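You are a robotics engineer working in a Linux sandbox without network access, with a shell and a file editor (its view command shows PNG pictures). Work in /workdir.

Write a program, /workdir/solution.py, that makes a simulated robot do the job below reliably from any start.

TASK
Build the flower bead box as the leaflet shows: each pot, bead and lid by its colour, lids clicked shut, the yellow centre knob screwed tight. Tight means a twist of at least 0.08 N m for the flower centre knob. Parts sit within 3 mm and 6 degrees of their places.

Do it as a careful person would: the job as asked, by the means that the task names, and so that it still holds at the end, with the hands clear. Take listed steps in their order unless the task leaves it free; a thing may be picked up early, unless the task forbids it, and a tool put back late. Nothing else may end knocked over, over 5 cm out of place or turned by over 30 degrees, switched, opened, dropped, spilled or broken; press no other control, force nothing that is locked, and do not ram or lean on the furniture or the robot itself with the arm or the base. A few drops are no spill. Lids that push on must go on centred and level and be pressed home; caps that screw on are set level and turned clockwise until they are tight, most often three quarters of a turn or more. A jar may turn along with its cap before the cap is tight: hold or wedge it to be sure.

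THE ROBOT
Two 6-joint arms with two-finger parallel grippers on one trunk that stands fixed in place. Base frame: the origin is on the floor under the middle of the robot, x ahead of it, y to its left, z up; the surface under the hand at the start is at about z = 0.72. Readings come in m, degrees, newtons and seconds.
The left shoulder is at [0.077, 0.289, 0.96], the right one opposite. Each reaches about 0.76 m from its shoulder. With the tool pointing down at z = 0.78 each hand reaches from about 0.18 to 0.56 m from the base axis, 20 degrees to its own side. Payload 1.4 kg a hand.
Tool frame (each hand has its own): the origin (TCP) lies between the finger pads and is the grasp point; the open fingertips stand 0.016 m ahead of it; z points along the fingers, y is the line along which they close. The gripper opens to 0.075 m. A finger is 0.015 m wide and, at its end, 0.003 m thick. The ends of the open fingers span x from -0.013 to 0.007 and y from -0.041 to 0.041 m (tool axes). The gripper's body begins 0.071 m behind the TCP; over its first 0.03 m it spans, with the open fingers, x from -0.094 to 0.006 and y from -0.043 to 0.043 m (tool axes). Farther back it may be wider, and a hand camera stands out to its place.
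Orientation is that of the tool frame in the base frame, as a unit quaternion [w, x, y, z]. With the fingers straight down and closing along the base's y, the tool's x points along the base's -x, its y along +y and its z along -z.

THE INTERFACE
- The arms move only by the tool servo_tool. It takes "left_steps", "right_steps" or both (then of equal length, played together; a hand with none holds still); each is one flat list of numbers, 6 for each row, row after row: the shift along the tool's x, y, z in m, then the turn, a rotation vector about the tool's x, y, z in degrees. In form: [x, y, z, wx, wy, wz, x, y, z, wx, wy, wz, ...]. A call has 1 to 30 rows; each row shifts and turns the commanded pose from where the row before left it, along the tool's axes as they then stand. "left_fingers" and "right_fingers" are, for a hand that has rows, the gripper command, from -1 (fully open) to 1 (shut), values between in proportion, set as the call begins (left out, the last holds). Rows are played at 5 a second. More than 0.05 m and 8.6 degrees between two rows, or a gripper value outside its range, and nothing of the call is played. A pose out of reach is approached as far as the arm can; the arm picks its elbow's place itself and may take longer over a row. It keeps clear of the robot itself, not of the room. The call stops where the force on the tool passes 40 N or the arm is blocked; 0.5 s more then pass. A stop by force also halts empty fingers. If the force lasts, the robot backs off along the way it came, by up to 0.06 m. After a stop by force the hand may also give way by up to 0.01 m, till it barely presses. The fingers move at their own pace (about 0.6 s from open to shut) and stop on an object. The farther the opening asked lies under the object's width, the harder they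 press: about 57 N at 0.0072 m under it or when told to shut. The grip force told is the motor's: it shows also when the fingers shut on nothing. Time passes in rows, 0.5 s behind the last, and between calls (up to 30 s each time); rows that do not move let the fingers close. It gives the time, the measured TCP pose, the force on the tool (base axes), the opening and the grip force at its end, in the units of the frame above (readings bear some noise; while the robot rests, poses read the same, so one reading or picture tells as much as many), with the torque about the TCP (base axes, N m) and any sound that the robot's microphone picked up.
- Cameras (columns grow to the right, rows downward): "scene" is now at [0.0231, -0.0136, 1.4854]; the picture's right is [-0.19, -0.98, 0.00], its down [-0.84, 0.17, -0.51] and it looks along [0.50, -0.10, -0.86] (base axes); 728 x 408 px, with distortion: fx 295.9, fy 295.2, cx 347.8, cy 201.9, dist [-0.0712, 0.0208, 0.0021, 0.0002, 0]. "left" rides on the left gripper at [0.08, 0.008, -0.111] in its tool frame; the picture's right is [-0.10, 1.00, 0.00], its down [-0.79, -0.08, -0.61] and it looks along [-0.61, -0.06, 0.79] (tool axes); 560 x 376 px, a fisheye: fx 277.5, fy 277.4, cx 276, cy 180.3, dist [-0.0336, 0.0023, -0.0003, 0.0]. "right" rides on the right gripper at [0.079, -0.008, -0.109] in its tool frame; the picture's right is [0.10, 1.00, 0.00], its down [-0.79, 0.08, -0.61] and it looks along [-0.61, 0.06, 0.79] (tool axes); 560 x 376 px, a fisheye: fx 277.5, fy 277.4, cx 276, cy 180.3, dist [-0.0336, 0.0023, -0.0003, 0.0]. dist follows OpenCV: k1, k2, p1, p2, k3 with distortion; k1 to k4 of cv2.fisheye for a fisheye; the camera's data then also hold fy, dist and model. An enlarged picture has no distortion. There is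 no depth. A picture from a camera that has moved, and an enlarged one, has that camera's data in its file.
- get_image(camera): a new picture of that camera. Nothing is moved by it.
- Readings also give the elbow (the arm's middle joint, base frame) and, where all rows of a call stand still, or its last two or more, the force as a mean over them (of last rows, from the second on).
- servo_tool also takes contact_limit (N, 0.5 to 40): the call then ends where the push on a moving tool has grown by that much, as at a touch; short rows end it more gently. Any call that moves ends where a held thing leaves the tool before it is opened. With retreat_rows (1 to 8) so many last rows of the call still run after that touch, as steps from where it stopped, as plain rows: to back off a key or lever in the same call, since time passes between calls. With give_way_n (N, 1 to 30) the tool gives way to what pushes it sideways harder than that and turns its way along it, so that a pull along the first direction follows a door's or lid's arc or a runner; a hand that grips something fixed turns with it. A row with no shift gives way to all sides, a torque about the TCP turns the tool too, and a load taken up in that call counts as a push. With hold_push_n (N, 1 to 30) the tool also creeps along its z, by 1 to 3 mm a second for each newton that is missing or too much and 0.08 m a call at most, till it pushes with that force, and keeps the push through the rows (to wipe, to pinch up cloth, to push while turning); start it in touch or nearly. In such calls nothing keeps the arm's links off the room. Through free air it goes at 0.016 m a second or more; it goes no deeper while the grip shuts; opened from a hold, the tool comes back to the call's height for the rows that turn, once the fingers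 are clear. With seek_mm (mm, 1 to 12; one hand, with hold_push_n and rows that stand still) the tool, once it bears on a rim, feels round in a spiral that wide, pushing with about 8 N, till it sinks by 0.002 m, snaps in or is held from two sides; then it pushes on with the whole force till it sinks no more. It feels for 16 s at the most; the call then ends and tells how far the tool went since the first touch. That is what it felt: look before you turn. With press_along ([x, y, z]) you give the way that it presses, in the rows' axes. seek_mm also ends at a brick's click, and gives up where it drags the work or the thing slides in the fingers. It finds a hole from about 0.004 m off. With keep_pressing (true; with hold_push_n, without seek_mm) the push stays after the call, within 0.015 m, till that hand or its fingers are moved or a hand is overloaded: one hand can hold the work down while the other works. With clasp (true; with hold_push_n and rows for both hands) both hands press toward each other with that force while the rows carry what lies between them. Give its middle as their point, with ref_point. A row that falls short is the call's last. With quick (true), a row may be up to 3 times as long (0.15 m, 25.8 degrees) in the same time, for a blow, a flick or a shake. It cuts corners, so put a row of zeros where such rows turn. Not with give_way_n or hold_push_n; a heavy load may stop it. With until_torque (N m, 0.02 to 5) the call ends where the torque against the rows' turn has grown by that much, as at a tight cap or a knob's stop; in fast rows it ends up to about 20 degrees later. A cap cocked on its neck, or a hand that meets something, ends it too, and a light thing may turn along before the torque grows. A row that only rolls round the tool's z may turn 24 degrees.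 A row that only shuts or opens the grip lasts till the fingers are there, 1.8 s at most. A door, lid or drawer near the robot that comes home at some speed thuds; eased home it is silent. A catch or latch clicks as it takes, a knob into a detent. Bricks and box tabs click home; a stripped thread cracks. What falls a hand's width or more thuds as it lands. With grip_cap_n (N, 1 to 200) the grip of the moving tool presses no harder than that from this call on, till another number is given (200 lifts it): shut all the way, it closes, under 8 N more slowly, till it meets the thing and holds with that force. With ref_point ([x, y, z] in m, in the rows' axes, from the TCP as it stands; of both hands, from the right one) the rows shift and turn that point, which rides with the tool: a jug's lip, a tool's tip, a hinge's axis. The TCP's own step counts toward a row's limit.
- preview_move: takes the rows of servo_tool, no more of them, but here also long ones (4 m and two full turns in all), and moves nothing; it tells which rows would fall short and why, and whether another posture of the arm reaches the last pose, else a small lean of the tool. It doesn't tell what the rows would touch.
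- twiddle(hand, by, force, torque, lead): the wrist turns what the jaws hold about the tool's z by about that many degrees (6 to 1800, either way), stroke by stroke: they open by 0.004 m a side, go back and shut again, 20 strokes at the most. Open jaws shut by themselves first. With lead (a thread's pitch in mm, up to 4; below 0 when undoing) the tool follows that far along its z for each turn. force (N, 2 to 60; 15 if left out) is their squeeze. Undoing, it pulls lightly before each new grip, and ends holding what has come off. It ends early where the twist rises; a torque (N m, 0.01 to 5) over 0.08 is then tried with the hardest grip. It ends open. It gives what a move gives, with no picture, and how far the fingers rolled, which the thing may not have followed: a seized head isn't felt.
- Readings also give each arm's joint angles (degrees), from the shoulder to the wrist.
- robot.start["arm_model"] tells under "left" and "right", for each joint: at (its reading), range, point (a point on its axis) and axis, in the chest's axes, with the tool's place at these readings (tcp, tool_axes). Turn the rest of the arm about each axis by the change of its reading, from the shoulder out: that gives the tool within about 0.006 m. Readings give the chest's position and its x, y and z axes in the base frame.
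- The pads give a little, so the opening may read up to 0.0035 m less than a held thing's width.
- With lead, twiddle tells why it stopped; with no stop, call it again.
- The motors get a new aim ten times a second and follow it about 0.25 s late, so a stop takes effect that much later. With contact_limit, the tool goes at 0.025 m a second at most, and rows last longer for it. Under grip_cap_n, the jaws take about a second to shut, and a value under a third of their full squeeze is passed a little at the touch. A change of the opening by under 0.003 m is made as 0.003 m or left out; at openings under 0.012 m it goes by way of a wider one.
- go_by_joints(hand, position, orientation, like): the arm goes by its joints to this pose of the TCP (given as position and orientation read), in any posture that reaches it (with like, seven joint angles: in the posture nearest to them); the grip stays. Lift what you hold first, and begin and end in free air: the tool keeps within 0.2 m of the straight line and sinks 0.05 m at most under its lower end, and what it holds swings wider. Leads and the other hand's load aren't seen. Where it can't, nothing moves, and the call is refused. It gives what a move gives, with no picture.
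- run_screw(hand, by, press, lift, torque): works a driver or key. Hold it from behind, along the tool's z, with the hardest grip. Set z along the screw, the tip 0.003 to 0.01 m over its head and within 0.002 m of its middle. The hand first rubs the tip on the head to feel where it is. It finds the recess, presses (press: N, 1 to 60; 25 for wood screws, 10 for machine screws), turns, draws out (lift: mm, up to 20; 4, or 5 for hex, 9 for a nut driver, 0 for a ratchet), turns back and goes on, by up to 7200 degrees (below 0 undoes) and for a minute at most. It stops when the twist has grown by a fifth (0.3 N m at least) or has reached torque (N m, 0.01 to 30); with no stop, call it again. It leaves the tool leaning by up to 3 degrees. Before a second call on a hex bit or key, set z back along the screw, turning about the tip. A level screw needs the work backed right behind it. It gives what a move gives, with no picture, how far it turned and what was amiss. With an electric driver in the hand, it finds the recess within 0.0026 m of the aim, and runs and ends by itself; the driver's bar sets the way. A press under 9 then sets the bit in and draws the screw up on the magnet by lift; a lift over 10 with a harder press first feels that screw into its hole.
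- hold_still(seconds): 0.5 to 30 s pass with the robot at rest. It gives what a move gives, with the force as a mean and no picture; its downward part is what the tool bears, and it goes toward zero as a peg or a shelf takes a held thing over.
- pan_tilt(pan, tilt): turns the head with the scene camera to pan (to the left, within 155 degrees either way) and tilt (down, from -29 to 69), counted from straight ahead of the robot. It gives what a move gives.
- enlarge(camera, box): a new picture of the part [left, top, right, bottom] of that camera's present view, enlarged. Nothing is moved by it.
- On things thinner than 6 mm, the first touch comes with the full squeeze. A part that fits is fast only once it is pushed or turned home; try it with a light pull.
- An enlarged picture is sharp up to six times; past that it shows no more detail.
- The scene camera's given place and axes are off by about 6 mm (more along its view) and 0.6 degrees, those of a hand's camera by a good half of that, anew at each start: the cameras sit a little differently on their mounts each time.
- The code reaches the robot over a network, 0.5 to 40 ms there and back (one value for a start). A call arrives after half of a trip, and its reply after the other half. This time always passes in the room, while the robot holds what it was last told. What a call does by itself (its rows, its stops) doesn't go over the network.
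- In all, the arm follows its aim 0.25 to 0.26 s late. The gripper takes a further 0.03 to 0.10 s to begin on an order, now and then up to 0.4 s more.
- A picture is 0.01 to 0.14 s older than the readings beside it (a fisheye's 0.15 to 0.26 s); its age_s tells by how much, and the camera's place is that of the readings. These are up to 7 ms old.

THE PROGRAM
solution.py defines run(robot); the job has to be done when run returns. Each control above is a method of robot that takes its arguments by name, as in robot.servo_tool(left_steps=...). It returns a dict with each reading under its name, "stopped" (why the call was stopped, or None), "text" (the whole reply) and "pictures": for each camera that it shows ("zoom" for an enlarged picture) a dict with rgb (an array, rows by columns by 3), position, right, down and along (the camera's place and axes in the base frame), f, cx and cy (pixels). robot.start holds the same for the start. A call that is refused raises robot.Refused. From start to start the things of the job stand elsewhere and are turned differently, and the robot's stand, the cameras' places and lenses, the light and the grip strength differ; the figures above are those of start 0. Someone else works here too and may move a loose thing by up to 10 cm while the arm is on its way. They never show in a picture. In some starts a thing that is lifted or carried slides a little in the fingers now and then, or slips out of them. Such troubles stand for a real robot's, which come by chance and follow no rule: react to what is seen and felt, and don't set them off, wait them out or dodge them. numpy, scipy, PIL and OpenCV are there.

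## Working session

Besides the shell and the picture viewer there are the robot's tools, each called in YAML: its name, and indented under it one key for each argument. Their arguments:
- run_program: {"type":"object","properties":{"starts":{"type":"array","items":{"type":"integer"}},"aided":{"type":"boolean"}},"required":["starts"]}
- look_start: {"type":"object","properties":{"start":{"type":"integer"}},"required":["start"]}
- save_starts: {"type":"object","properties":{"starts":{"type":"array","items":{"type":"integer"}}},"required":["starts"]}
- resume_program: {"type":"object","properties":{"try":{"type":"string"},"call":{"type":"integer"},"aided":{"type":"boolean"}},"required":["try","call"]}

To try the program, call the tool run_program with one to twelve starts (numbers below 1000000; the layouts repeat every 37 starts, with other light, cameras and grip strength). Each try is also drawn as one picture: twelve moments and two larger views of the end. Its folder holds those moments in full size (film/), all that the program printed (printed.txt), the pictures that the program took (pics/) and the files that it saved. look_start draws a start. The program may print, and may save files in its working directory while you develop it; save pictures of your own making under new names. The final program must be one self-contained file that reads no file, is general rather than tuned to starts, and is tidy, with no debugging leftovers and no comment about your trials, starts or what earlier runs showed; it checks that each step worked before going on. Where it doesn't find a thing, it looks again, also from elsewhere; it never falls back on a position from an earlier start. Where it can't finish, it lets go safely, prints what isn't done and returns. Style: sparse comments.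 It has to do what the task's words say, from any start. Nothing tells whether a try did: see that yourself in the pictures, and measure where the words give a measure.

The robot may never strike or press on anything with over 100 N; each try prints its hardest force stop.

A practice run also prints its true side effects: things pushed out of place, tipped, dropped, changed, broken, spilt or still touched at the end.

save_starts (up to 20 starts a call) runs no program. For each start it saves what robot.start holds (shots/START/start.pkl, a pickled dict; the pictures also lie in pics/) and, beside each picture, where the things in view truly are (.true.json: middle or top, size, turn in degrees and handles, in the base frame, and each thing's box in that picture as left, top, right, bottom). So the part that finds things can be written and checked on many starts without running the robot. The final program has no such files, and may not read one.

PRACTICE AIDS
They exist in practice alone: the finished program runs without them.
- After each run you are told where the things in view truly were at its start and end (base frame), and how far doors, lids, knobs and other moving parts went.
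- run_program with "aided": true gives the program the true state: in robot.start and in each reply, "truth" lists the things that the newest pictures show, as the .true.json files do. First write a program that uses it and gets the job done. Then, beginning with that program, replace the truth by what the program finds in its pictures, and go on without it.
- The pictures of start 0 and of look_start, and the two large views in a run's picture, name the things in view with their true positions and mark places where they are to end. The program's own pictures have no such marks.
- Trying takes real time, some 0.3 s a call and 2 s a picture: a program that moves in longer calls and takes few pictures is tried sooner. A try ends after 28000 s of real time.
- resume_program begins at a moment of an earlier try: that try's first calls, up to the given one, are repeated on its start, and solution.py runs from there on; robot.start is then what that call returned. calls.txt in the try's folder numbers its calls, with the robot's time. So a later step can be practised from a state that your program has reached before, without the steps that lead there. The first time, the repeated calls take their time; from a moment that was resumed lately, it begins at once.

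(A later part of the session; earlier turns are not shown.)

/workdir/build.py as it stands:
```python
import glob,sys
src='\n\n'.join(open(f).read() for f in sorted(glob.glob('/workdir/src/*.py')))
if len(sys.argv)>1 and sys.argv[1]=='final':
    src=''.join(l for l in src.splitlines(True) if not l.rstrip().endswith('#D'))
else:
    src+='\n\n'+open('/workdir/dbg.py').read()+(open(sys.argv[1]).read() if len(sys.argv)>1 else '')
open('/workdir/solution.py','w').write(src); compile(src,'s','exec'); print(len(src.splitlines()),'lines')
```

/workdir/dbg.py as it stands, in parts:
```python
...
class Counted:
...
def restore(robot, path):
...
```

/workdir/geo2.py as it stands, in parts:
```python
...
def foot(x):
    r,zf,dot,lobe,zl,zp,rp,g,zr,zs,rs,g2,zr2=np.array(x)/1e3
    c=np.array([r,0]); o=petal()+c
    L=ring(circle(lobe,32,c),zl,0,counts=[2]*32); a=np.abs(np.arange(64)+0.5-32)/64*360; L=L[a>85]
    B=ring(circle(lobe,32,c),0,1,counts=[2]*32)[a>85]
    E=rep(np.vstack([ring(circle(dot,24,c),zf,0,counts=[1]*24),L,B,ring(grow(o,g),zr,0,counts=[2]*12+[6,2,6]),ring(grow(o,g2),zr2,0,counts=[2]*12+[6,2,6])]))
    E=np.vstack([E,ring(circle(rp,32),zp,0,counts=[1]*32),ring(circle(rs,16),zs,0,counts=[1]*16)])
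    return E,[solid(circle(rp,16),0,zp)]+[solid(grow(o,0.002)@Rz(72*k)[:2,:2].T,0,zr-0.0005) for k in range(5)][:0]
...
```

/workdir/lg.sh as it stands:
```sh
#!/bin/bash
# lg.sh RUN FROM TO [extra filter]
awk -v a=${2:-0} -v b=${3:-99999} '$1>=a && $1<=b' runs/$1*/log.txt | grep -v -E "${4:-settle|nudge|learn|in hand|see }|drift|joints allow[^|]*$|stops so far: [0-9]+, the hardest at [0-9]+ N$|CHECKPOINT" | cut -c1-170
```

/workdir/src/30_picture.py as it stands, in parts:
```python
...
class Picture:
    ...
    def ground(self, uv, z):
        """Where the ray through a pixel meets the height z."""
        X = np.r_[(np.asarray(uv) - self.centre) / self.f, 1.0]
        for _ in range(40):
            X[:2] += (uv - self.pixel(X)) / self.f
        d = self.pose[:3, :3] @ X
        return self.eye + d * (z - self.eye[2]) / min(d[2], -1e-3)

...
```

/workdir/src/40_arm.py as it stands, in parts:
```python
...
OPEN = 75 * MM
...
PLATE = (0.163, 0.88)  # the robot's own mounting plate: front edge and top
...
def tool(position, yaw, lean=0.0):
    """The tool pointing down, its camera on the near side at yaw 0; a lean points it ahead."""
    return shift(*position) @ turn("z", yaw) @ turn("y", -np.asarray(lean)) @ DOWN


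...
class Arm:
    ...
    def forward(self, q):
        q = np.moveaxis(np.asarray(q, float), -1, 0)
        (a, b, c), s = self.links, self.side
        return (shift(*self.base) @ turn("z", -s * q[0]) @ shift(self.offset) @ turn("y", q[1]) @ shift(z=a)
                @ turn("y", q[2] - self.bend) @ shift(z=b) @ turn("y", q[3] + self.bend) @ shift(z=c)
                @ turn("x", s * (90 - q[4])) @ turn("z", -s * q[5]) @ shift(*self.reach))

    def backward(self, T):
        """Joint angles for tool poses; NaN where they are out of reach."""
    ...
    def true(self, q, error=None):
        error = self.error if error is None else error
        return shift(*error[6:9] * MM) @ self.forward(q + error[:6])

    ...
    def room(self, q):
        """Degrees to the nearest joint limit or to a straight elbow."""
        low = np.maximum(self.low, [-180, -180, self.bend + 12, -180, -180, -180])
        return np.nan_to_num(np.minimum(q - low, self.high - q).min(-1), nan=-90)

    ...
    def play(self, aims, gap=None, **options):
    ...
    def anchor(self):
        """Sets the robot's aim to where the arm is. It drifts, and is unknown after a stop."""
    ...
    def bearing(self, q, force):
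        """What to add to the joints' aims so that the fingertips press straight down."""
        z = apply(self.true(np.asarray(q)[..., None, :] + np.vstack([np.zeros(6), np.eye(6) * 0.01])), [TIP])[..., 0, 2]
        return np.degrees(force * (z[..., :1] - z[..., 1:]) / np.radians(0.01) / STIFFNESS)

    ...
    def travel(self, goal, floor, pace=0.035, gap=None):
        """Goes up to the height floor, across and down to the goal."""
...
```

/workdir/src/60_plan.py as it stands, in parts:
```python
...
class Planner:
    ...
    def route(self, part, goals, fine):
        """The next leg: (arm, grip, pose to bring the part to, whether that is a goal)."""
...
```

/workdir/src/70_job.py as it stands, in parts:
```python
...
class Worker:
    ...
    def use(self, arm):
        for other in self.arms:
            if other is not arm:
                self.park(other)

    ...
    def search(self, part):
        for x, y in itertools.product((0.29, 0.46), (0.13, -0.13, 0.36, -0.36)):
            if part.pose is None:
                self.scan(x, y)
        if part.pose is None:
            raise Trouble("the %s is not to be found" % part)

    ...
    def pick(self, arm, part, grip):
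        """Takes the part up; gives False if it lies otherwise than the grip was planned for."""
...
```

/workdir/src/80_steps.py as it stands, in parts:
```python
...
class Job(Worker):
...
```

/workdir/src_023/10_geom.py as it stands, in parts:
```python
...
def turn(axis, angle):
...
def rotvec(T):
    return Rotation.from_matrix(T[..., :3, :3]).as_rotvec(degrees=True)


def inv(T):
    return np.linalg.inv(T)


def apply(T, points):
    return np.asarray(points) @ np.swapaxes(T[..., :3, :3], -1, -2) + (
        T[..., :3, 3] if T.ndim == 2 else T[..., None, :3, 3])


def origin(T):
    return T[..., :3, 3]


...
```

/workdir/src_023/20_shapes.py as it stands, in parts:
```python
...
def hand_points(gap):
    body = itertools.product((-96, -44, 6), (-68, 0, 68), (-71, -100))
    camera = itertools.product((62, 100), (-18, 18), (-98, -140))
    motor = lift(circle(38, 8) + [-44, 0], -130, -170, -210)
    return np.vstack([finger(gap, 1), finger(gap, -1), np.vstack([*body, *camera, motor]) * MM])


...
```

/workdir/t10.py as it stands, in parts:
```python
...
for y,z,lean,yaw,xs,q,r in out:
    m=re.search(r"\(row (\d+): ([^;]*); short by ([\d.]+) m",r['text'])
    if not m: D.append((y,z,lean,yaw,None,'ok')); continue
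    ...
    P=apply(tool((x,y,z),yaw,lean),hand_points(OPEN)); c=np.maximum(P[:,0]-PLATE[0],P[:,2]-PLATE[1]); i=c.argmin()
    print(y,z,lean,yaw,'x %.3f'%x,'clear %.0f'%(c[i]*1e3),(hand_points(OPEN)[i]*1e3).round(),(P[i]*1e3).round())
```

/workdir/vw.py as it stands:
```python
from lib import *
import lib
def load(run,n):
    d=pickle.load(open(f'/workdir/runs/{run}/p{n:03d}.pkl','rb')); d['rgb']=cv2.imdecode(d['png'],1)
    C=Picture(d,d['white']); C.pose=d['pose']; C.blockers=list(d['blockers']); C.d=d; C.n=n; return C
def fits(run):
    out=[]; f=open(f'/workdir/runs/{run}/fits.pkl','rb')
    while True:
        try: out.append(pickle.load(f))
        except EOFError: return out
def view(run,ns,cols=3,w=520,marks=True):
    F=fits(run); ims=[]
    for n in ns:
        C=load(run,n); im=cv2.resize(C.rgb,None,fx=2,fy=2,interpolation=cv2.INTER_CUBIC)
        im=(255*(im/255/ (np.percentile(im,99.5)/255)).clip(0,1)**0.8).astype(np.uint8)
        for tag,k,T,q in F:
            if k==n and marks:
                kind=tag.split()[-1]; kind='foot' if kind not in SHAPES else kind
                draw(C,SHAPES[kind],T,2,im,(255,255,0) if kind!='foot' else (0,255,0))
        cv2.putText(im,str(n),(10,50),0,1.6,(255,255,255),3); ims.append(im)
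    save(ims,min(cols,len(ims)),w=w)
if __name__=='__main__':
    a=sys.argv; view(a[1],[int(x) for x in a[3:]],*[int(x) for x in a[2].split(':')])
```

View /workdir/m.png

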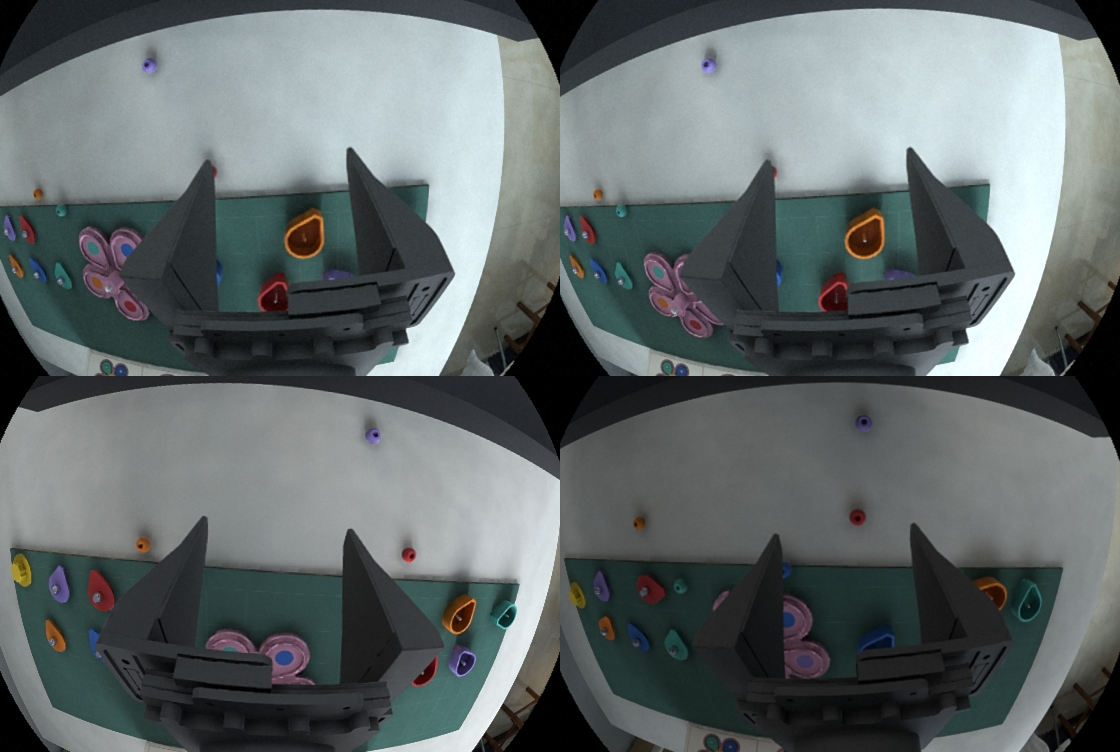

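```bash
cd /workdir && cat drv5.py; python3 - <<'E'
from vw import *
import json
for s in range(20):
    th={}
    for f in glob.glob(f'shots/{s}/pics/*.true.json'):
        for t in json.load(open(f))['things']: th[tuple(t['centre'])]=t['name']
    print(s,sum(v=='round bead' for v in th.values()),sorted([(k[0],k[1],v[:9]) for k,v in th.items() if k[0]<0.3]))
C=load('025_start46',7); print(C.rgb.shape,C.eye)
g=C.rgb.mean(2)
for u in (150,220,290,360,430):
    v=np.argmax(np.diff(g[:70,u])*(np.arange(69)>3))+0.5; print(u,v,C.ground((u,v),0.72))
E
```

```text
def run(robot):
    job = Job(robot); job.use(None); arm = job.arms[0]
    arm.travel(tool((0.33, 0.1, 0.85), 0), 0.86)
    out = []
    for y, z, lean in ((0, 0.75, 0), (0, 0.75, 24), (0, 0.75, -14), (0, 0.79, 0), (0, 0.83, 0), (0.15, 0.75, 0), (0.3, 0.74, 0), (0, 0.74, -28)):
        for yaw in range(-165, 75, 15):
            xs = np.arange(0.36, 0.19, -0.006)[:27]
            poses = tool((xs, y, z), yaw, lean); q = arm.backward(poses)
            if arm.room(q[0]) < 1: continue
            P = np.concatenate([arm.forward(np.linspace(arm.aim, q[0], 4)[:3]), poses]); st = inv(P[:-1]) @ P[1:]
            try: r = robot.preview_move(left_steps=np.c_[origin(st), rotvec(st)].ravel().tolist())
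            except robot.Refused as e: r = dict(text='REFUSED ' + str(e))
            out.append((y, z, lean, yaw, xs, q, {k: v for k, v in r.items() if k != 'pictures'}))
    pickle.dump(out, open('probe.pkl', 'wb'))
    arm.travel(tool((0.30, 0.0, 0.80), -155), 0.86)
    for x in (0.28, 0.26, 0.24, 0.26, 0.30):
        arm.move(tool((x, 0.0, 0.78), -155)); print(x, origin(arm.pose), [l for l in arm.reply['text'].split('\n') if not l.startswith(('left_', 'right_', 'chest', 'head'))], [k for k in arm.reply if not k.startswith(('left_', 'right_'))] if x == 0.24 else '')
0 5 []
1 5 [(0.233, 0.157, 'round bea'), (0.296, 0.132, 'round bea'), (0.299, -0.174, 'round bea')]
2 5 []
3 5 [(0.286, 0.045, 'round bea')]
4 5 []
5 5 [(0.274, 0.189, 'round bea')]
6 5 []
7 5 []
8 5 []
9 5 [(0.181, -0.022, 'round bea')]
10 5 []
11 5 []
12 5 []
13 5 []
14 5 []
15 5 []
16 5 [(0.295, -0.153, 'round bea')]
17 5 [(0.297, -0.274, 'round bea')]
18 5 [(0.189, 0.145, 'round bea'), (0.295, 0.14, 'round bea'), (0.297, -0.163, 'round bea')]
19 5 [(0.263, -0.001, 'round bea')]
(376, 560, 3) [0.264  0.1391 1.0412]
150 31.5 [ 0.1254 -0.0256  0.72  ]
220 17.5 [0.1293 0.0703 0.72  ]
290 9.5 [0.1303 0.1552 0.72  ]
360 10.5 [0.1336 0.2411 0.72  ]
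430 18.5 [0.1361 0.3414 0.72  ]
```

```bash
cd /workdir && cat > drv7.py <<'E'

def run(robot):
    job = Job(robot); out = []
    for arm in job.arms:
        job.use(arm); s = arm.side
        arm.travel(tool((0.33, 0.1 * s, 0.85), 0), 0.86)
        for y, z in ((0, 0.735), (0.15 * s, 0.735), (0.3 * s, 0.735), (0, 0.775), (0, 0.81)):
            for lean in (-14, -28, -36, -44):
                for yaw in range(-45, 46, 15) if z < 0.75 and y == 0 else (-30, 0, 30):
                    xs = np.arange(0.27, 0.13, -0.005)[:27]
                    poses = tool((xs, y, z), yaw, lean); q = arm.backward(poses)
                    if arm.room(q[0]) < 1: continue
                    P = np.concatenate([arm.forward(np.linspace(arm.aim, q[0], 4)[:3]), poses]); st = inv(P[:-1]) @ P[1:]
                    try: r = robot.preview_move(**{arm.hand + '_steps': np.c_[origin(st), rotvec(st)].ravel().tolist()})
                    except robot.Refused as e: r = dict(text='REFUSED ' + str(e))
                    out.append((arm.hand, y, z, lean, yaw, xs, q, r['text']))
    pickle.dump(out, open('probe.pkl', 'wb'))
E
python3 build.py drv7.py
```

```text
1769 lines
```

run_program:
  starts: [46]
  aided: true

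```text
start 46: the program ran to its end; ended at 19 s after 134 calls; force stops 0; side effects: none; picture: runs/026_start46/film.png
truly, at the start (base frame, m): flower box foot middle [0.476, -0.13, 0.751], turned -90.0 degrees; round bead middle [0.321, 0.044, 0.728], turned 120.0 degrees; petal pot middle [0.4, 0.153, 0.738], turned -120.0 degrees; petal pot middle [0.485, 0.196, 0.738], turned -50.0 degrees; round bead middle [0.333, -0.286, 0.728], turned -79.0 degrees; round bead middle [0.36, -0.22, 0.734], turned -132.0 degrees; petal pot middle [0.489, 0.112, 0.738], turned -105.0 degrees; petal pot middle [0.457, 0.015, 0.738], turned 46.0 degrees; round bead middle [0.385, -0.015, 0.734], turned -90.0 degrees; petal pot middle [0.408, 0.273, 0.738], turned 11.0 degrees; round bead middle [0.181, -0.022, 0.728], turned 90.0 degrees; petal lid middle [0.399, -0.357, 0.738], turned -75.0 degrees; petal lid middle [0.494, -0.477, 0.738], turned -73.0 degrees; petal lid middle [0.489, -0.284, 0.738], turned -100.0 degrees; petal lid middle [0.49, -0.373, 0.738], turned -65.0 degrees; petal lid middle [0.399, -0.438, 0.738], turned -110.0 degrees
truly, at the end (base frame, m): flower box foot middle [0.476, -0.13, 0.751], turned -90.0 degrees; round bead middle [0.321, 0.044, 0.728], turned 120.0 degrees; petal pot middle [0.4, 0.153, 0.738], turned -120.0 degrees; petal pot middle [0.485, 0.196, 0.738], turned -50.0 degrees; round bead middle [0.333, -0.286, 0.728], turned -79.0 degrees; round bead middle [0.36, -0.22, 0.734], turned -132.0 degrees; petal pot middle [0.489, 0.112, 0.738], turned -105.0 degrees; petal pot middle [0.457, 0.015, 0.738], turned 46.0 degrees; round bead middle [0.385, -0.015, 0.734], turned -90.0 degrees; petal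 pot middle [0.408, 0.273, 0.738], turned 11.0 degrees; round bead middle [0.181, -0.022, 0.728], turned 90.0 degrees; petal lid middle [0.399, -0.357, 0.738], turned -75.0 degrees; petal lid middle [0.494, -0.477, 0.738], turned -73.0 degrees; petal lid middle [0.489, -0.284, 0.738], turned -100.0 degrees; petal lid middle [0.49, -0.373, 0.738], turned -65.0 degrees; petal lid middle [0.399, -0.438, 0.738], turned -110.0 degrees
```

```bash
cd /workdir && cat > t17.py <<'E'
from lib import *
import re
out=pickle.load(open('runs/026_start46/probe.pkl','rb'))
for hand,y,z,lean,yaw,xs,q,text in out:
    m=re.search(r"\(row (\d+): ([^;]*); short by ([\d.]+) m",text)
    if not m: print(hand[0],y,z,lean,yaw,'ok',text[:60].replace('\n',' ')); continue
    k=int(m.group(1))-3; x=xs[max(k,0)]+float(m.group(3))
    P=apply(tool((x,y,z),yaw,lean),hand_points(OPEN)); c=np.maximum(P[:,0]-PLATE[0],P[:,2]-PLATE[1]); i=c.argmin()
    if 'body' in m.group(2): print(hand[0],y,z,lean,yaw,'k',k,'x %.3f'%x,'clear %.0f'%(c[i]*1e3),(hand_points(OPEN)[i]*1e3).round(),round(P[i][2]*1e3))
    else: print(hand[0],y,z,lean,yaw,'x %.3f'%xs[max(k,0)],m.group(2)[:20])
E
python3 t17.py | awk '{$1=$1};1' | cut -c1-80
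```

```text
l 0 0.735 -14 -45 k 14 x 0.205 clear -23 [100. -18. -98.] 854
l 0 0.735 -14 -30 k 18 x 0.188 clear -26 [100. -18. -98.] 854
l 0 0.735 -14 -15 k 11 x 0.220 clear -18 [100. -18. -98.] 854
l 0 0.735 -14 0 k 21 x 0.168 clear -31 [ 62. -18. -98.] 845
l 0 0.735 -14 15 k 11 x 0.220 clear -18 [100. 18. -98.] 854
l 0 0.735 -14 30 k 18 x 0.187 clear -26 [100. -18. -98.] 854
l 0 0.735 -14 45 k 12 x 0.215 clear -13 [100. 18. -98.] 854
l 0 0.735 -28 -45 k 17 x 0.189 clear -12 [ 7. -40. 16.] 724
l 0 0.735 -28 -30 k 20 x 0.173 clear -22 [ 7. -40. 16.] 724
l 0 0.735 -28 -15 k 24 x 0.156 clear -31 [ 7. -40. 16.] 724
l 0 0.735 -28 0 ok every row is in reach
l 0 0.735 -28 15 k 24 x 0.156 clear -31 [ 7. 40. 16.] 724
l 0 0.735 -28 30 k 21 x 0.173 clear -22 [ 7. 40. 16.] 724
l 0 0.735 -28 45 k 17 x 0.189 clear -12 [ 7. 40. 16.] 724
l 0 0.735 -36 -15 ok every row is in reach
l 0 0.735 -36 0 ok every row is in reach
l 0 0.735 -36 15 k 26 x 0.145 clear -43 [ 7. 40. 16.] 726
l 0 0.735 -36 30 k 22 x 0.163 clear -33 [ 7. 40. 16.] 726
l 0 0.735 -36 45 k 19 x 0.182 clear -20 [ 7. 40. 16.] 726
l 0 0.735 -44 15 ok every row is in reach
l 0 0.735 -44 30 ok every row is in reach
l 0 0.735 -44 45 k 26 x 0.147 clear -56 [ 7. 40. 16.] 728
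l 0.15 0.735 -14 -30 k 18 x 0.188 clear -26 [100. -18. -98.] 854
l 0.15 0.735 -14 0 k 10 x 0.223 clear -13 [100. -18. -98.] 854
l 0.15 0.735 -14 30 k 18 x 0.187 clear -26 [100. -18. -98.] 854
l 0.15 0.735 -28 -30 k 20 x 0.173 clear -22 [ 7. -40. 16.] 724
l 0.15 0.735 -28 0 ok every row is in reach
l 0.15 0.735 -28 30 k 21 x 0.173 clear -22 [ 7. 40. 16.] 724
l 0.15 0.735 -36 -30 k 26 x 0.145 clear -51 [ 7. -40. 16.] 726
l 0.15 0.735 -36 0 ok every row is in reach
l 0.15 0.735 -36 30 k 22 x 0.164 clear -32 [ 7. 40. 16.] 726
l 0.15 0.735 -44 -30 ok every row is in reach
l 0.15 0.735 -44 0 ok every row is in reach
l 0.15 0.735 -44 30 ok every row is in reach
l 0.3 0.735 -14 -30 k 18 x 0.189 clear -26 [100. -18. -98.] 854
l 0.3 0.735 -14 0 k 14 x 0.203 clear -26 [100. -18. -98.] 854
l 0.3 0.735 -14 30 k 18 x 0.187 clear -26 [100. -18. -98.] 854
l 0.3 0.735 -28 -30 k 20 x 0.174 clear -21 [ 7. -40. 16.] 724
l 0.3 0.735 -28 0 ok every row is in reach
l 0.3 0.735 -28 30 k 21 x 0.173 clear -22 [ 7. 40. 16.] 724
l 0.3 0.735 -36 -30 k 26 x 0.145 clear -51 [ 7. -40. 16.] 726
l 0.3 0.735 -36 0 ok every row is in reach
l 0.3 0.735 -36 30 k 22 x 0.164 clear -32 [ 7. 40. 16.] 726
l 0.3 0.735 -44 -30 ok every row is in reach
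l 0.3 0.735 -44 0 ok every row is in reach
l 0.3 0.735 -44 30 ok every row is in reach
l 0 0.775 -14 -30 k 17 x 0.189 clear -3 [ 7. -40. 16.] 761
l 0 0.775 -14 0 k 22 x 0.165 clear -9 [ 7. 38. 16.] 761
l 0 0.775 -14 30 k 17 x 0.189 clear -3 [ 7. 40. 16.] 761
l 0 0.775 -28 -30 k 18 x 0.185 clear -10 [ 7. -40. 16.] 764
l 0 0.775 -28 0 k 23 x 0.161 clear -16 [ 7. 38. 16.] 764
l 0 0.775 -28 30 k 18 x 0.185 clear -10 [ 7. 40. 16.] 764
l 0 0.775 -36 0 k 24 x 0.157 clear -21 [ 7. 38. 16.] 766
l 0 0.775 -36 30 k 19 x 0.182 clear -14 [ 7. 40. 16.] 766
l 0 0.775 -44 30 k 19 x 0.180 clear -17 [ 7. 40. 16.] 768
l 0 0.81 -14 -30 k 16 x 0.193 clear 1 [ 7. -40. 16.] 796
l 0 0.81 -14 0 k 20 x 0.175 clear 1 [ 7. 38. 16.] 796
l 0 0.81 -14 30 k 16 x 0.193 clear 1 [ 7. 40. 16.] 796
l 0 0.81 -28 0 k 20 x 0.177 clear 0 [ 7. 38. 16.] 799
l 0 0.81 -28 30 k 16 x 0.196 clear 1 [ 7. 40. 16.] 799
l 0 0.81 -36 0 k 20 x 0.178 clear -0 [ 7. 38. 16.] 801
l 0 0.81 -36 30 k 16 x 0.197 clear 1 [ 7. 40. 16.] 801
l 0 0.81 -44 30 k 16 x 0.198 clear 1 [ 7. 40. 16.] 803
r 0 0.735 -14 -45 k 13 x 0.210 clear -18 [100. -18. -98.] 854
r 0 0.735 -14 -30 k 18 x 0.187 clear -26 [100. -18. -98.] 854
r 0 0.735 -14 -15 k 13 x 0.211 clear -26 [100. -18. -98.] 854
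r 0 0.735 -14 0 k 22 x 0.167 clear -32 [ 62. -18. -98.] 845
r 0 0.735 -14 15 k 13 x 0.209 clear -26 [100. 18. -98.] 854
r 0 0.735 -14 30 k 18 x 0.189 clear -26 [100. -18. -98.] 854
r 0 0.735 -14 45 k 14 x 0.205 clear -23 [100. 18. -98.] 854
r 0 0.735 -28 -45 k 17 x 0.189 clear -12 [ 7. -40. 16.] 724
r 0 0.735 -28 -30 k 20 x 0.173 clear -22 [ 7. -40. 16.] 724
r 0 0.735 -28 -15 k 24 x 0.157 clear -30 [ 7. -40. 16.] 724
r 0 0.735 -28 0 ok every row is in reach
r 0 0.735 -28 15 k 24 x 0.157 clear -30 [ 7. 40. 16.] 724
r 0 0.735 -28 30 k 20 x 0.174 clear -21 [ 7. 40. 16.] 724
r 0 0.735 -28 45 k 17 x 0.190 clear -12 [100. 18. -98.] 868
r 0 0.735 -36 -45 k 19 x 0.183 clear -19 [ 7. -40. 16.] 726
r 0 0.735 -36 -30 k 22 x 0.164 clear -32 [ 7. -40. 16.] 726
r 0 0.735 -36 -15 k 26 x 0.146 clear -42 [ 7. -40. 16.] 726
r 0 0.735 -36 0 ok every row is in reach
r 0 0.735 -36 15 ok every row is in reach
r 0 0.735 -44 -45 k 25 x 0.148 clear -55 [ 7. -40. 16.] 728
r 0 0.735 -44 -30 ok every row is in reach
r 0 0.735 -44 -15 ok every row is in reach
r -0.15 0.735 -14 -30 k 18 x 0.187 clear -26 [100. -18. -98.] 854
r -0.15 0.735 -14 0 k 22 x 0.165 clear -34 [ 62. -18. -98.] 845
r -0.15 0.735 -14 30 k 18 x 0.189 clear -26 [100. -18. -98.] 854
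r -0.15 0.735 -28 -30 k 20 x 0.173 clear -22 [ 7. -40. 16.] 724
r -0.15 0.735 -28 0 ok every row is in reach
r -0.15 0.735 -28 30 k 20 x 0.174 clear -21 [ 7. 40. 16.] 724
r -0.15 0.735 -36 -30 k 22 x 0.164 clear -32 [ 7. -40. 16.] 726
r -0.15 0.735 -36 0 ok every row is in reach
r -0.15 0.735 -36 30 k 26 x 0.145 clear -51 [ 7. 40. 16.] 726
r -0.15 0.735 -44 -30 ok every row is in reach
r -0.15 0.735 -44 0 ok every row is in reach
r -0.15 0.735 -44 30 ok every row is in reach
r -0.3 0.735 -14 -30 k 18 x 0.187 clear -26 [100. -18. -98.] 854
r -0.3 0.735 -14 0 k 20 x 0.174 clear -26 [100. -18. -98.] 854
r -0.3 0.735 -14 30 k 18 x 0.189 clear -26 [100. -18. -98.] 854
r -0.3 0.735 -28 -30 k 20 x 0.173 clear -22 [ 7. -40. 16.] 724
r -0.3 0.735 -28 0 ok every row is in reach
r -0.3 0.735 -28 30 k 20 x 0.174 clear -21 [ 7. 40. 16.] 724
r -0.3 0.735 -36 -30 k 22 x 0.164 clear -32 [ 7. -40. 16.] 726
r -0.3 0.735 -36 0 ok every row is in reach
r -0.3 0.735 -36 30 k 26 x 0.145 clear -51 [ 7. 40. 16.] 726
r -0.3 0.735 -44 -30 ok every row is in reach
r -0.3 0.735 -44 0 ok every row is in reach
r -0.3 0.735 -44 30 ok every row is in reach
r 0 0.775 -14 -30 k 17 x 0.189 clear -3 [ 7. -40. 16.] 761
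r 0 0.775 -14 0 k 22 x 0.165 clear -9 [ 7. 38. 16.] 761
r 0 0.775 -14 30 k 17 x 0.189 clear -3 [ 7. 40. 16.] 761
r 0 0.775 -28 -30 k 18 x 0.185 clear -10 [ 7. -40. 16.] 764
r 0 0.775 -28 0 k 23 x 0.162 clear -15 [ 7. 38. 16.] 764
r 0 0.775 -28 30 k 18 x 0.186 clear -9 [ 7. 40. 16.] 764
r 0 0.775 -36 -30 k 19 x 0.182 clear -14 [ 7. -40. 16.] 766
r 0 0.775 -36 0 k 24 x 0.157 clear -21 [ 7. 38. 16.] 766
r 0 0.775 -44 -30 k 19 x 0.181 clear -16 [ 7. -40. 16.] 768
r 0 0.81 -14 -30 k 16 x 0.193 clear 1 [ 7. -40. 16.] 796
r 0 0.81 -14 0 k 20 x 0.175 clear 1 [ 7. 38. 16.] 796
r 0 0.81 -14 30 k 16 x 0.193 clear 1 [ 7. 40. 16.] 796
r 0 0.81 -28 -30 k 16 x 0.196 clear 1 [ 7. -40. 16.] 799
r 0 0.81 -28 0 k 20 x 0.177 clear 0 [ 7. 38. 16.] 799
r 0 0.81 -36 -30 k 16 x 0.197 clear 1 [ 7. -40. 16.] 801
r 0 0.81 -36 0 k 20 x 0.178 clear -0 [ 7. 38. 16.] 801
r 0 0.81 -44 -30 k 16 x 0.199 clear 2 [ 7. -40. 16.] 803
```

```bash
cd /workdir && ./lg.sh 025_start45 555 640 'nudge|learn|see (red|purple|teal|orange|yellow)|see blue (pot|lid)' | head -70; echo; ./lg.sh 025_start42 480 535 'learn|see ' | tail -48
```

```text
555     settle [-0.7  1.4 -0.9  0.1 -0.1  0.1]
556     settle [-0.6  0.4 -0.4 -0.1 -0.2 -0.2]
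556     settle [-0.6  0.4 -2.7 -0.1 -0.2 -0.2]
558     settle [ 0.6 -1.2  0.6 -0.6 -0.6  0.2]
559     settle [ 0.6 -0.  -0.7 -0.4 -0.4  0.1]
559     settle [ 0.6 -0.  -3.  -0.4 -0.4  0.1]
560     settle [ 0.4 -0.8  0.6 -0.6 -0.5  0.1]
561     settle [ 0.3  0.5  0.5 -0.3 -0.4 -0.2]
561     settle [ 0.3  0.5 -1.9 -0.3 -0.4 -0.2]
562     settle [-0.3  0.2  0.3 -0.4 -0.4  0.1]
562   see held purple bead p112 q 0.918 [261.9  37.7 753.3] yaw -81.8 tilt 1.2
562   in hand moved along 1.141 across 0.348 [ 1.4 -0.4 -0. ] trust 3.3 gap 17.3
562   see foot p112 q 0.856 [308.6   2.7 721. ] yaw 71.3 tilt 0.5
562   sunk [-0.418  -0.4212 11.282 ] by arm [ 0.2615 -0.2404 11.7356]
566   see foot p113 q 0.867 [308.6   3.2 720.8] yaw 71.2 tilt 0.5
566   see fitted purple bead p113 q 0.896 [260.9  39.5 745.2] yaw 143.2 tilt 0.3
566 FITTED purple bead 0.896 [ 0.15  0.56 -0.  ] [-0.1 -0.3 -0. ]
566 STEP the blue bead real 929 cpu 54
566 route blue bead 1.835 right grip 105.0 0.0 [ 0.2604 -0.0307  0.7434] -144.752 True
581   see blue bead p114 q 0.917 [ 367.4 -149.9  728.6] yaw 0.0 tilt 0.1
581   slid [ 367.311  -149.7733  728.3115]
583     settle [ 1.2  1.1  1.2 -0.  -0.7  0.5]
585     settle [ 0.7  0.7 -1.1 -0.1 -0.6  0.5]
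585   see blue bead p115 q 0.875 [ 367.  -149.5  728.6] yaw 0.0 tilt 0.3
585   slid [ 367.0016 -149.3906  728.3899]
585     settle [ 0.4  1.1 -5.  -0.1 -0.6  0.5]
586    REPLY stopped in row 3 (right hand): the force on the tool passed its limit at 40 N (the readings are from after the stop); the commanded pose is now the measured 
586 TROUBLE stopped in row 3 (right hand): the force on the tool passed its limit at 40 N (the readings are from after the stop); the commanded pose is now the measured o
586 STEP the blue bead real 953 cpu 56
600   foot at [ 0.3063 -0.0001  0.7266] 72.081 0.924
600 STEP the blue bead real 975 cpu 57
600 route blue bead 1.834 right grip 105.0 0.0 [ 0.2586 -0.0349  0.7422] -143.919 True
610   see blue bead p122 q 0.906 [ 367.3 -149.8  728.7] yaw -0.0 tilt 0.1
610   slid [ 367.2373 -149.6742  728.3309]
612     settle [ 2.   1.1  1.9  0.1 -0.8  0.5]
614     settle [ 1.8  0.8 -0.4 -0.1 -0.6  0.5]
614   see blue bead p123 q 0.896 [ 366.7 -149.5  728.7] yaw 0.0 tilt 0.2
614   slid [ 366.6528 -149.3299  728.4458]
614     settle [ 1.3  1.2 -4.3 -0.1 -0.6  0.5]
616    REPLY stopped in row 3 (right hand): the force on the tool passed its limit at 40 N (the readings are from after the stop); the commanded pose is now the measured 
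616 TROUBLE stopped in row 3 (right hand): the force on the tool passed its limit at 40 N (the readings are from after the stop); the commanded pose is now the measured o
616 STEP the blue bead real 991 cpu 59
630   foot at [ 0.3063 -0.0001  0.7266] 72.078 0.924
630 STEP the blue bead real 1012 cpu 61
630 route blue bead 2.021 right grip 45.0 0.0 [ 0.2586 -0.0349  0.7422] -98.922 True
638   see blue bead p130 q 0.865 [ 366.4 -149.6  728.1] yaw 0.0 tilt 0.1
638   slid [ 366.3943 -149.6391  728.1731]
640     settle [ 1.9  1.3  1.2 -0.1 -0.6  0.3]

512     nudge [ 0.    0.29  0.    0.02 -0.46 -0.01] [ 0.01  0.66  0.03 -0.01 -0.51 -0.03]
512     settle [ 1.3 -0.7  3.4 -0.6 -0.5  0. ]
513     nudge [ 0.   -0.38  0.    0.01  0.08  0.01] [-0.13 -0.08 -0.04  0.01  0.17  0.01]
513     settle [-0.3 -1.7  2.5 -0.6 -0.3 -0.2]
514     nudge [ 0.   -0.27  0.    0.03 -0.43  0.  ] [-0.07 -0.26  0.05  0.01 -0.56 -0.01]
514     settle [ 0.  -0.3  0.2 -0.1 -0.5  0. ]
514   in hand moved along 1.422 across 0.199 [0.2 0.  0. ] trust 0.9 gap 44.5
514   miss [1.4727 1.3367 0.7157] [-0.1 -0.5  0.2]
514     settle [ 1.6  1.3  0.9 -0.1 -0.5  0.2]
516     nudge [ 0.   -0.14  0.    0.06  0.58 -0.06] [ 0.02  0.01 -0.02  0.47  0.51 -0.19]
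516     settle [ 2.  -1.3  1.7 -0.8 -0.5  0.2]
517     nudge [ 0.   -0.14  0.   -0.4   0.12  0.13] [ 0.02 -0.17 -0.02 -0.08  0.29  0.17]
517     settle [ 0.7 -1.1  0.1 -0.8 -0.2 -0.1]
518     nudge [ 0.    0.04  0.   -0.29 -0.12 -0.03] [ 0.07  0.37  0.01 -0.1  -0.11 -0.08]
518     settle [ 2.1 -0.9  3.2 -0.9 -0.4  0.1]
520     nudge [ 0.   -0.34  0.   -0.19  0.19  0.04] [-0.1  -0.66  0.07 -0.33  0.24  0.06]
520     settle [-1.8  0.1 -2.6 -0.5  0.4 -0.1]
521     nudge [ 0.    0.3   0.    0.06 -0.32 -0.01] [-0.03  0.02  0.24  0.03 -0.44 -0.05]
521     settle [ 0.4 -0.1 -1.4 -0.4 -0.1  0.1]
522     nudge [ 0.    0.18  0.   -0.23  0.04  0.04] [ 0.05  0.32  0.06 -0.36  0.    0.08]
522     settle [ 0.7  0.2  1.4 -0.4 -0.1  0. ]
523     nudge [ 0.   -0.17  0.    0.06  0.17 -0.04] [ 0.09 -0.37  0.05  0.08  0.18 -0.09]
523     settle [ 0.2  0.8 -1.5 -0.4  0.2  0.1]
524     nudge [ 0.    0.17  0.   -0.05  0.22  0.04] [ 0.03  0.17 -0.02 -0.46  0.29  0.07]
524     settle [-1.5  1.4 -0.6 -0.4  0.6 -0. ]
524   in hand moved along 1.044 across 0.161 [ 0.1  0.  -0.1] trust 1.2 gap 44.5
524   miss [-2.7878  0.5771 -0.8967] [-0.4  0.6 -0.2]
524     settle [-2.8  0.6 -0.9 -0.4  0.6 -0.2]
526     nudge [ 0.    0.05  0.    0.49 -0.39  0.01] [ 0.02  0.34 -0.    0.78 -0.4   0.03]
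526     settle [ 2.  -1.4  2.9 -0.9 -0.5 -0. ]
527     nudge [ 0.   -0.29  0.   -0.29  0.06 -0.03] [-0.03 -0.04  0.   -0.18  0.13 -0.03]
527     settle [ 0.8 -1.3  2.4 -0.8 -0.2 -0.1]
528     nudge [ 0.   -0.25  0.   -0.11 -0.15  0.01] [ 0.04  0.03 -0.06  0.02 -0.09  0.02]
528     settle [ 1.1 -0.6  2.3 -0.7 -0.3  0. ]
529     nudge [ 0.   -0.25  0.   -0.06  0.06 -0.02] [-0.07 -0.07 -0.01  0.04  0.09 -0.09]
529     settle [ 0.3 -1.3  1.7 -0.8 -0.2 -0. ]
530     nudge [ 0.   -0.17  0.   -0.1  -0.21  0.07] [-0.14  0.03 -0.02 -0.05 -0.13  0.08]
530     settle [-0.4 -1.7  1.8 -0.7 -0.3 -0.2]
531     nudge [ 0.   -0.17  0.   -0.05 -0.45 -0.  ] [ 0.04 -0.47  0.05 -0.54 -0.38 -0.05]
531     settle [-2.3  2.  -3.1  0.2  0.3  0.1]
532     nudge [0.   0.27 0.   0.44 0.03 0.05] [-0.02  0.16  0.03  0.65 -0.01  0.06]
532     settle [ 0.6 -0.5 -0.6 -0.3 -0.4 -0. ]
534     nudge [ 0.    0.1   0.   -0.25 -0.02 -0.02] [-0.02  0.01 -0.01 -0.32  0.01 -0.02]
534     settle [-0.8  0.3 -0.9 -0.1 -0.1 -0. ]
534   in hand moved along 0.779 across 0.509 [0.1 0.1 0.1] trust 1.5 gap 44.5
534   miss [ 0.5357  1.5082 -0.5188] [-0.1 -0.2  0.2]
534 TROUBLE the orange pot does not line up
534 STEP the orange pot real 947 cpu 44
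```

```bash
cd /workdir && cat tau.py; python3 tau.py 025_start45 575 588 | cut -c1-200; grep -n "" runs/025_start45/calls.txt | awk '/58[3-7]\.[0-9] s|at 58[3-7]/' | cut -c1-330 | head; sed -n 1,2p runs/025_start45/calls.txt | cut -c1-200;  python3 vw.py 025_start45 3:400 114 115 123
```

```text
import pickle,numpy as np,sys,glob
np.set_printoptions(precision=2,suppress=True,linewidth=200)
f=open(glob.glob('/workdir/runs/%s*/tau.pkl'%sys.argv[1])[0],'rb')
while True:
    try: t=pickle.load(f)
    except EOFError: break
    if float(sys.argv[2])<t[1]<float(sys.argv[3]): print(t[0],round(t[1],1),'aim-q',t[2],'F',t[4][:3].round(0),'q',t[5].round(1))
right 581.2 aim-q [ 0.35 -0.28  0.21 -0.41  0.37 -0.71] F [ 1. -0.  0.] q [ 31.7  31.7 110.2  38.7  90.6 -76.3]
right 582.8 aim-q [ 0.27 -0.36  0.31 -0.49  0.4  -0.27] F [ 1. -1. -1.] q [ 32.2  34.4 111.9  34.2  90.6 -76.3]
right 584.9 aim-q [ 0.25 -0.36  0.43 -0.57  0.38 -0.28] F [ 2.  1. -0.] q [ 32.2  37.9 112.5  30.2  90.6 -76.3]
409:409 584.9 s servo_tool
410:410 585.0 s enlarge
411:411 586.2 s servo_tool
1 0.8 s go_by_joints
2 3.7 s servo_tool
```

View /workdir/m.png

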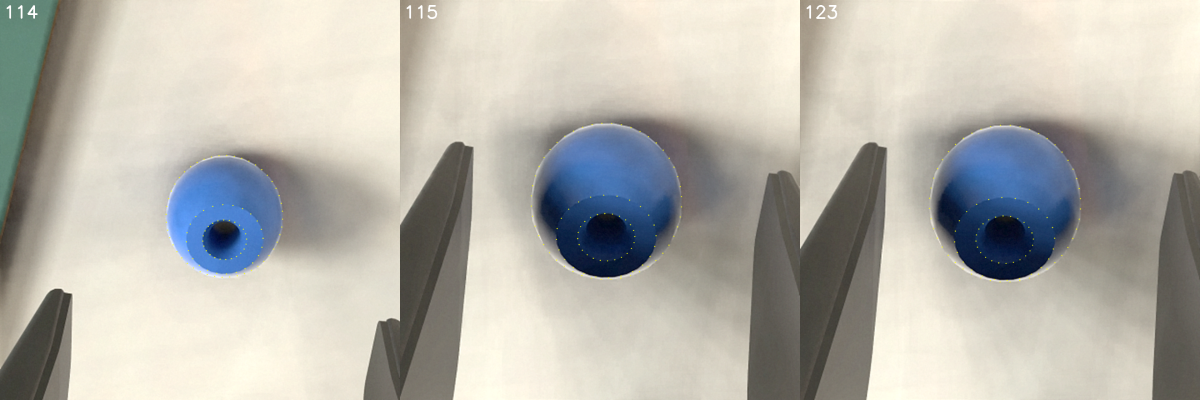

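```bash
cd /workdir && grep -E "CHECKPOINT|fingertips" runs/025_start45/log.txt | head -12; cat > drv8.py <<'E'

def run(robot):
    robot = Counted(robot)
    job = restore(robot, '/workdir/runs/025_start45/ck_thepurplebead.pkl')
    part = job.table.parts['bead', 'blue']; arm = job.arms[1]
    def state(tag):
        tips = apply(arm.pose, [[4e-3, arm.gap / 2, 16e-3], [4e-3, -arm.gap / 2, 16e-3]])
        print(tag, 'tips z', (tips[:, 2] * 1e3).round(1), 'read', origin(arm.reading), 'F', arm.reply['right_wrist_force'], 'M', arm.reply['right_moment'], 'gap', arm.gap, arm.reply['stopped'])
    nudge = arm.nudge
    def loud(change):
        state('before'); print(' change', change.round(2), 'stick', arm.stick.round(2).tolist())
        try: nudge(change)
        finally: state('after')
    arm.nudge = loud
    try:
        a, grip, target, final = job.plan.route(part, job.foot.pose @ part.home @ turn("z", np.arange(0, 360, 15)), True)
        job.pick(a, part, grip); print('picked')
    except Trouble as e:
        print(arm.reply['text'][:900]); arm.anchor(); state('anchored')
        for k in range(8):
            try: arm.play([arm.aim + arm.bearing(arm.q, 1.5)] * 2)
            except Trouble: state('stop'); break
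            state('down')
        robot.get_image(camera='scene'); robot.get_image(camera='right')
E
python3 build.py drv8.py
```

```text
16 fingertips left 1.0 [-0.0077 -0.0006  0.0082]
49 fingertips right 1.0 [-0.0009 -0.0005  0.0021]
76 CHECKPOINT findingtheparts call 60
235 CHECKPOINT thefoot call 163
282 CHECKPOINT theredpot call 197
328 CHECKPOINT thepurplepot call 230
376 CHECKPOINT thebluepot call 267
431 CHECKPOINT thetealpot call 304
475 CHECKPOINT theorangepot call 335
524 CHECKPOINT theredbead call 371
566 CHECKPOINT thepurplebead call 402
692 CHECKPOINT thebluebead call 491
1776 lines
```

resume_program:
  try: "025_start45"
  call: 402
  aided: true

```text
start 45: the program ran to its end; ended at 596 s after 17 calls; force stops 0; side effects: petal blue bead is still touched; picture: runs/027_start45/film.png
truly, at the start (base frame, m): flower box foot middle [0.526, -0.08, 0.751], turned -90.0 degrees; round bead middle [0.3, 0.113, 0.728], turned 143.0 degrees; petal pot middle [0.445, 0.203, 0.738], turned -7.0 degrees; petal pot middle [0.535, 0.246, 0.738], turned -50.0 degrees; round bead middle [0.423, -0.239, 0.734], turned 132.0 degrees; round bead middle [0.435, -0.195, 0.734], turned -90.0 degrees; petal pot middle [0.539, 0.162, 0.738], turned -105.0 degrees; petal pot middle [0.51, 0.069, 0.738], turned -95.0 degrees; round bead middle [0.416, -0.023, 0.734], turned -91.0 degrees; petal pot middle [0.492, 0.333, 0.738], turned 3.0 degrees; round bead middle [0.393, 0.192, 0.728], turned -81.0 degrees; petal lid middle [0.449, -0.307, 0.738], turned -75.0 degrees; petal lid middle [0.535, -0.412, 0.738], turned -125.0 degrees; petal lid middle [0.539, -0.234, 0.738], turned -100.0 degrees; petal lid middle [0.54, -0.323,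 0.738], turned -65.0 degrees; petal lid middle [0.449, -0.388, 0.738], turned -110.0 degrees
truly, at the end (base frame, m): flower box foot middle [0.313, -0.003, 0.745], turned -19.0 degrees; round bead middle [0.33, 0.048, 0.743], turned -109.0 degrees; petal pot middle [0.364, -0.009, 0.743], turned -91.0 degrees; petal pot middle [0.269, 0.024, 0.743], turned 54.0 degrees; round bead middle [0.423, -0.239, 0.734], turned 132.0 degrees; round bead middle [0.435, -0.195, 0.734], turned -90.0 degrees; petal pot middle [0.328, 0.042, 0.743], turned -19.0 degrees; petal pot middle [0.268, -0.039, 0.743], turned 125.0 degrees; round bead middle [0.371, -0.159, 0.747], turned 59.0 degrees; petal pot middle [0.327, -0.059, 0.743], turned -163.0 degrees; round bead middle [0.263, 0.027, 0.743], turned -146.0 degrees; petal lid middle [0.449, -0.307, 0.738], turned -75.0 degrees; petal lid middle [0.535, -0.412, 0.738], turned -125.0 degrees; petal lid middle [0.539, -0.234, 0.738], turned -100.0 degrees; petal lid middle [0.54, -0.323, 0.738], turned -65.0 degrees; petal lid middle [0.449, -0.388, 0.738], turned -110.0 degrees
before tips z [729.2 729. ] read [ 0.3736 -0.1548  0.7456] F [1.5, 1.2, -1.2] M [0.01, 0.02, -0.05] gap 0.0371 None
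 change [ 0.    0.92  0.   -0.89 -0.19 -0.44] stick [[0.46, 1.86, 1.0, 1.3, 0.63, 1.06], [0.55, 2.8, 1.0, 1.13, 2.08, 0.86]]
after tips z [721.3 720.6] read [ 0.3714 -0.1537  0.7373] F [1.4, 1.4, 1.2] M [0.07, -0.1, 0.06] gap 0.0367 None
before tips z [721.3 720.6] read [ 0.3714 -0.1537  0.7373] F [1.4, 1.4, 1.2] M [0.07, -0.1, 0.06] gap 0.0367 None
 change [ 0.   -0.42  0.   -0.06  0.56 -0.04] stick [[0.46, 1.61, 1.0, 1.3, 0.63, 1.06], [0.55, 2.8, 1.0, 1.16, 1.83, 0.9]]
after tips z [730.6 731.2] read [ 0.379  -0.1521  0.7475] F [-2.0, -0.5, 3.0] M [-0.01, -0.02, -0.02] gap 0.0371 None
before tips z [730.6 731.2] read [ 0.379  -0.1521  0.7475] F [-2.0, -0.5, 3.0] M [-0.01, -0.02, -0.02] gap 0.0371 None
 change [ 0.    1.26  0.    0.19 -0.33 -0.1 ] stick [[0.46, 1.61, 1.0, 1.3, 0.67, 1.06], [0.55, 2.55, 1.0, 1.09, 1.83, 0.84]]
after tips z [721.6 720.7] read [ 0.3707 -0.1549  0.7375] F [-0.5, 0.3, -1.5] M [0.03, -0.07, 0.0] gap 0.0367 None
before tips z [721.6 720.7] read [ 0.3707 -0.1549  0.7375] F [-0.5, 0.3, -1.5] M [0.03, -0.07, 0.0] gap 0.0367 None
 change [ 0.   -0.42  0.   -0.36  0.38  0.09] stick [[0.46, 1.38, 1.0, 1.13, 0.67, 1.06], [0.55, 2.55, 1.0, 1.09, 1.58, 0.74]]
after tips z [730.  730.6] read [ 0.3786 -0.1506  0.7469] F [-0.1, 0.3, 2.7] M [-0.01, -0.01, -0.02] gap 0.0371 None
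before tips z [730.  730.6] read [ 0.3786 -0.1506  0.7469] F [-0.1, 0.3, 2.7] M [-0.01, -0.01, -0.02] gap 0.0371 None
 change [0.   1.22 0.   0.3  0.18 0.08] stick [[0.46, 1.38, 1.0, 1.13, 0.74, 1.1], [0.55, 2.3, 1.0, 0.95, 1.58, 0.74]]
after tips z [721.4 720.6] read [ 0.3713 -0.1552  0.7374] F [-0.3, 0.8, -1.7] M [0.03, -0.03, -0.01] gap 0.0371 None
before tips z [721.4 720.6] read [ 0.3713 -0.1552  0.7374] F [-0.3, 0.8, -1.7] M [0.03, -0.03, -0.01] gap 0.0371 None
 change [ 0.   -0.46  0.   -0.25  0.16  0.13] stick [[0.46, 1.13, 1.0, 1.01, 0.8, 1.19], [0.55, 2.3, 1.0, 0.95, 1.58, 0.74]]
after tips z [729.1 729.4] read [ 0.3772 -0.1517  0.7458] F [-2.2, -0.5, 1.8] M [0.04, -0.03, -0.03] gap 0.0371 None
picked
```

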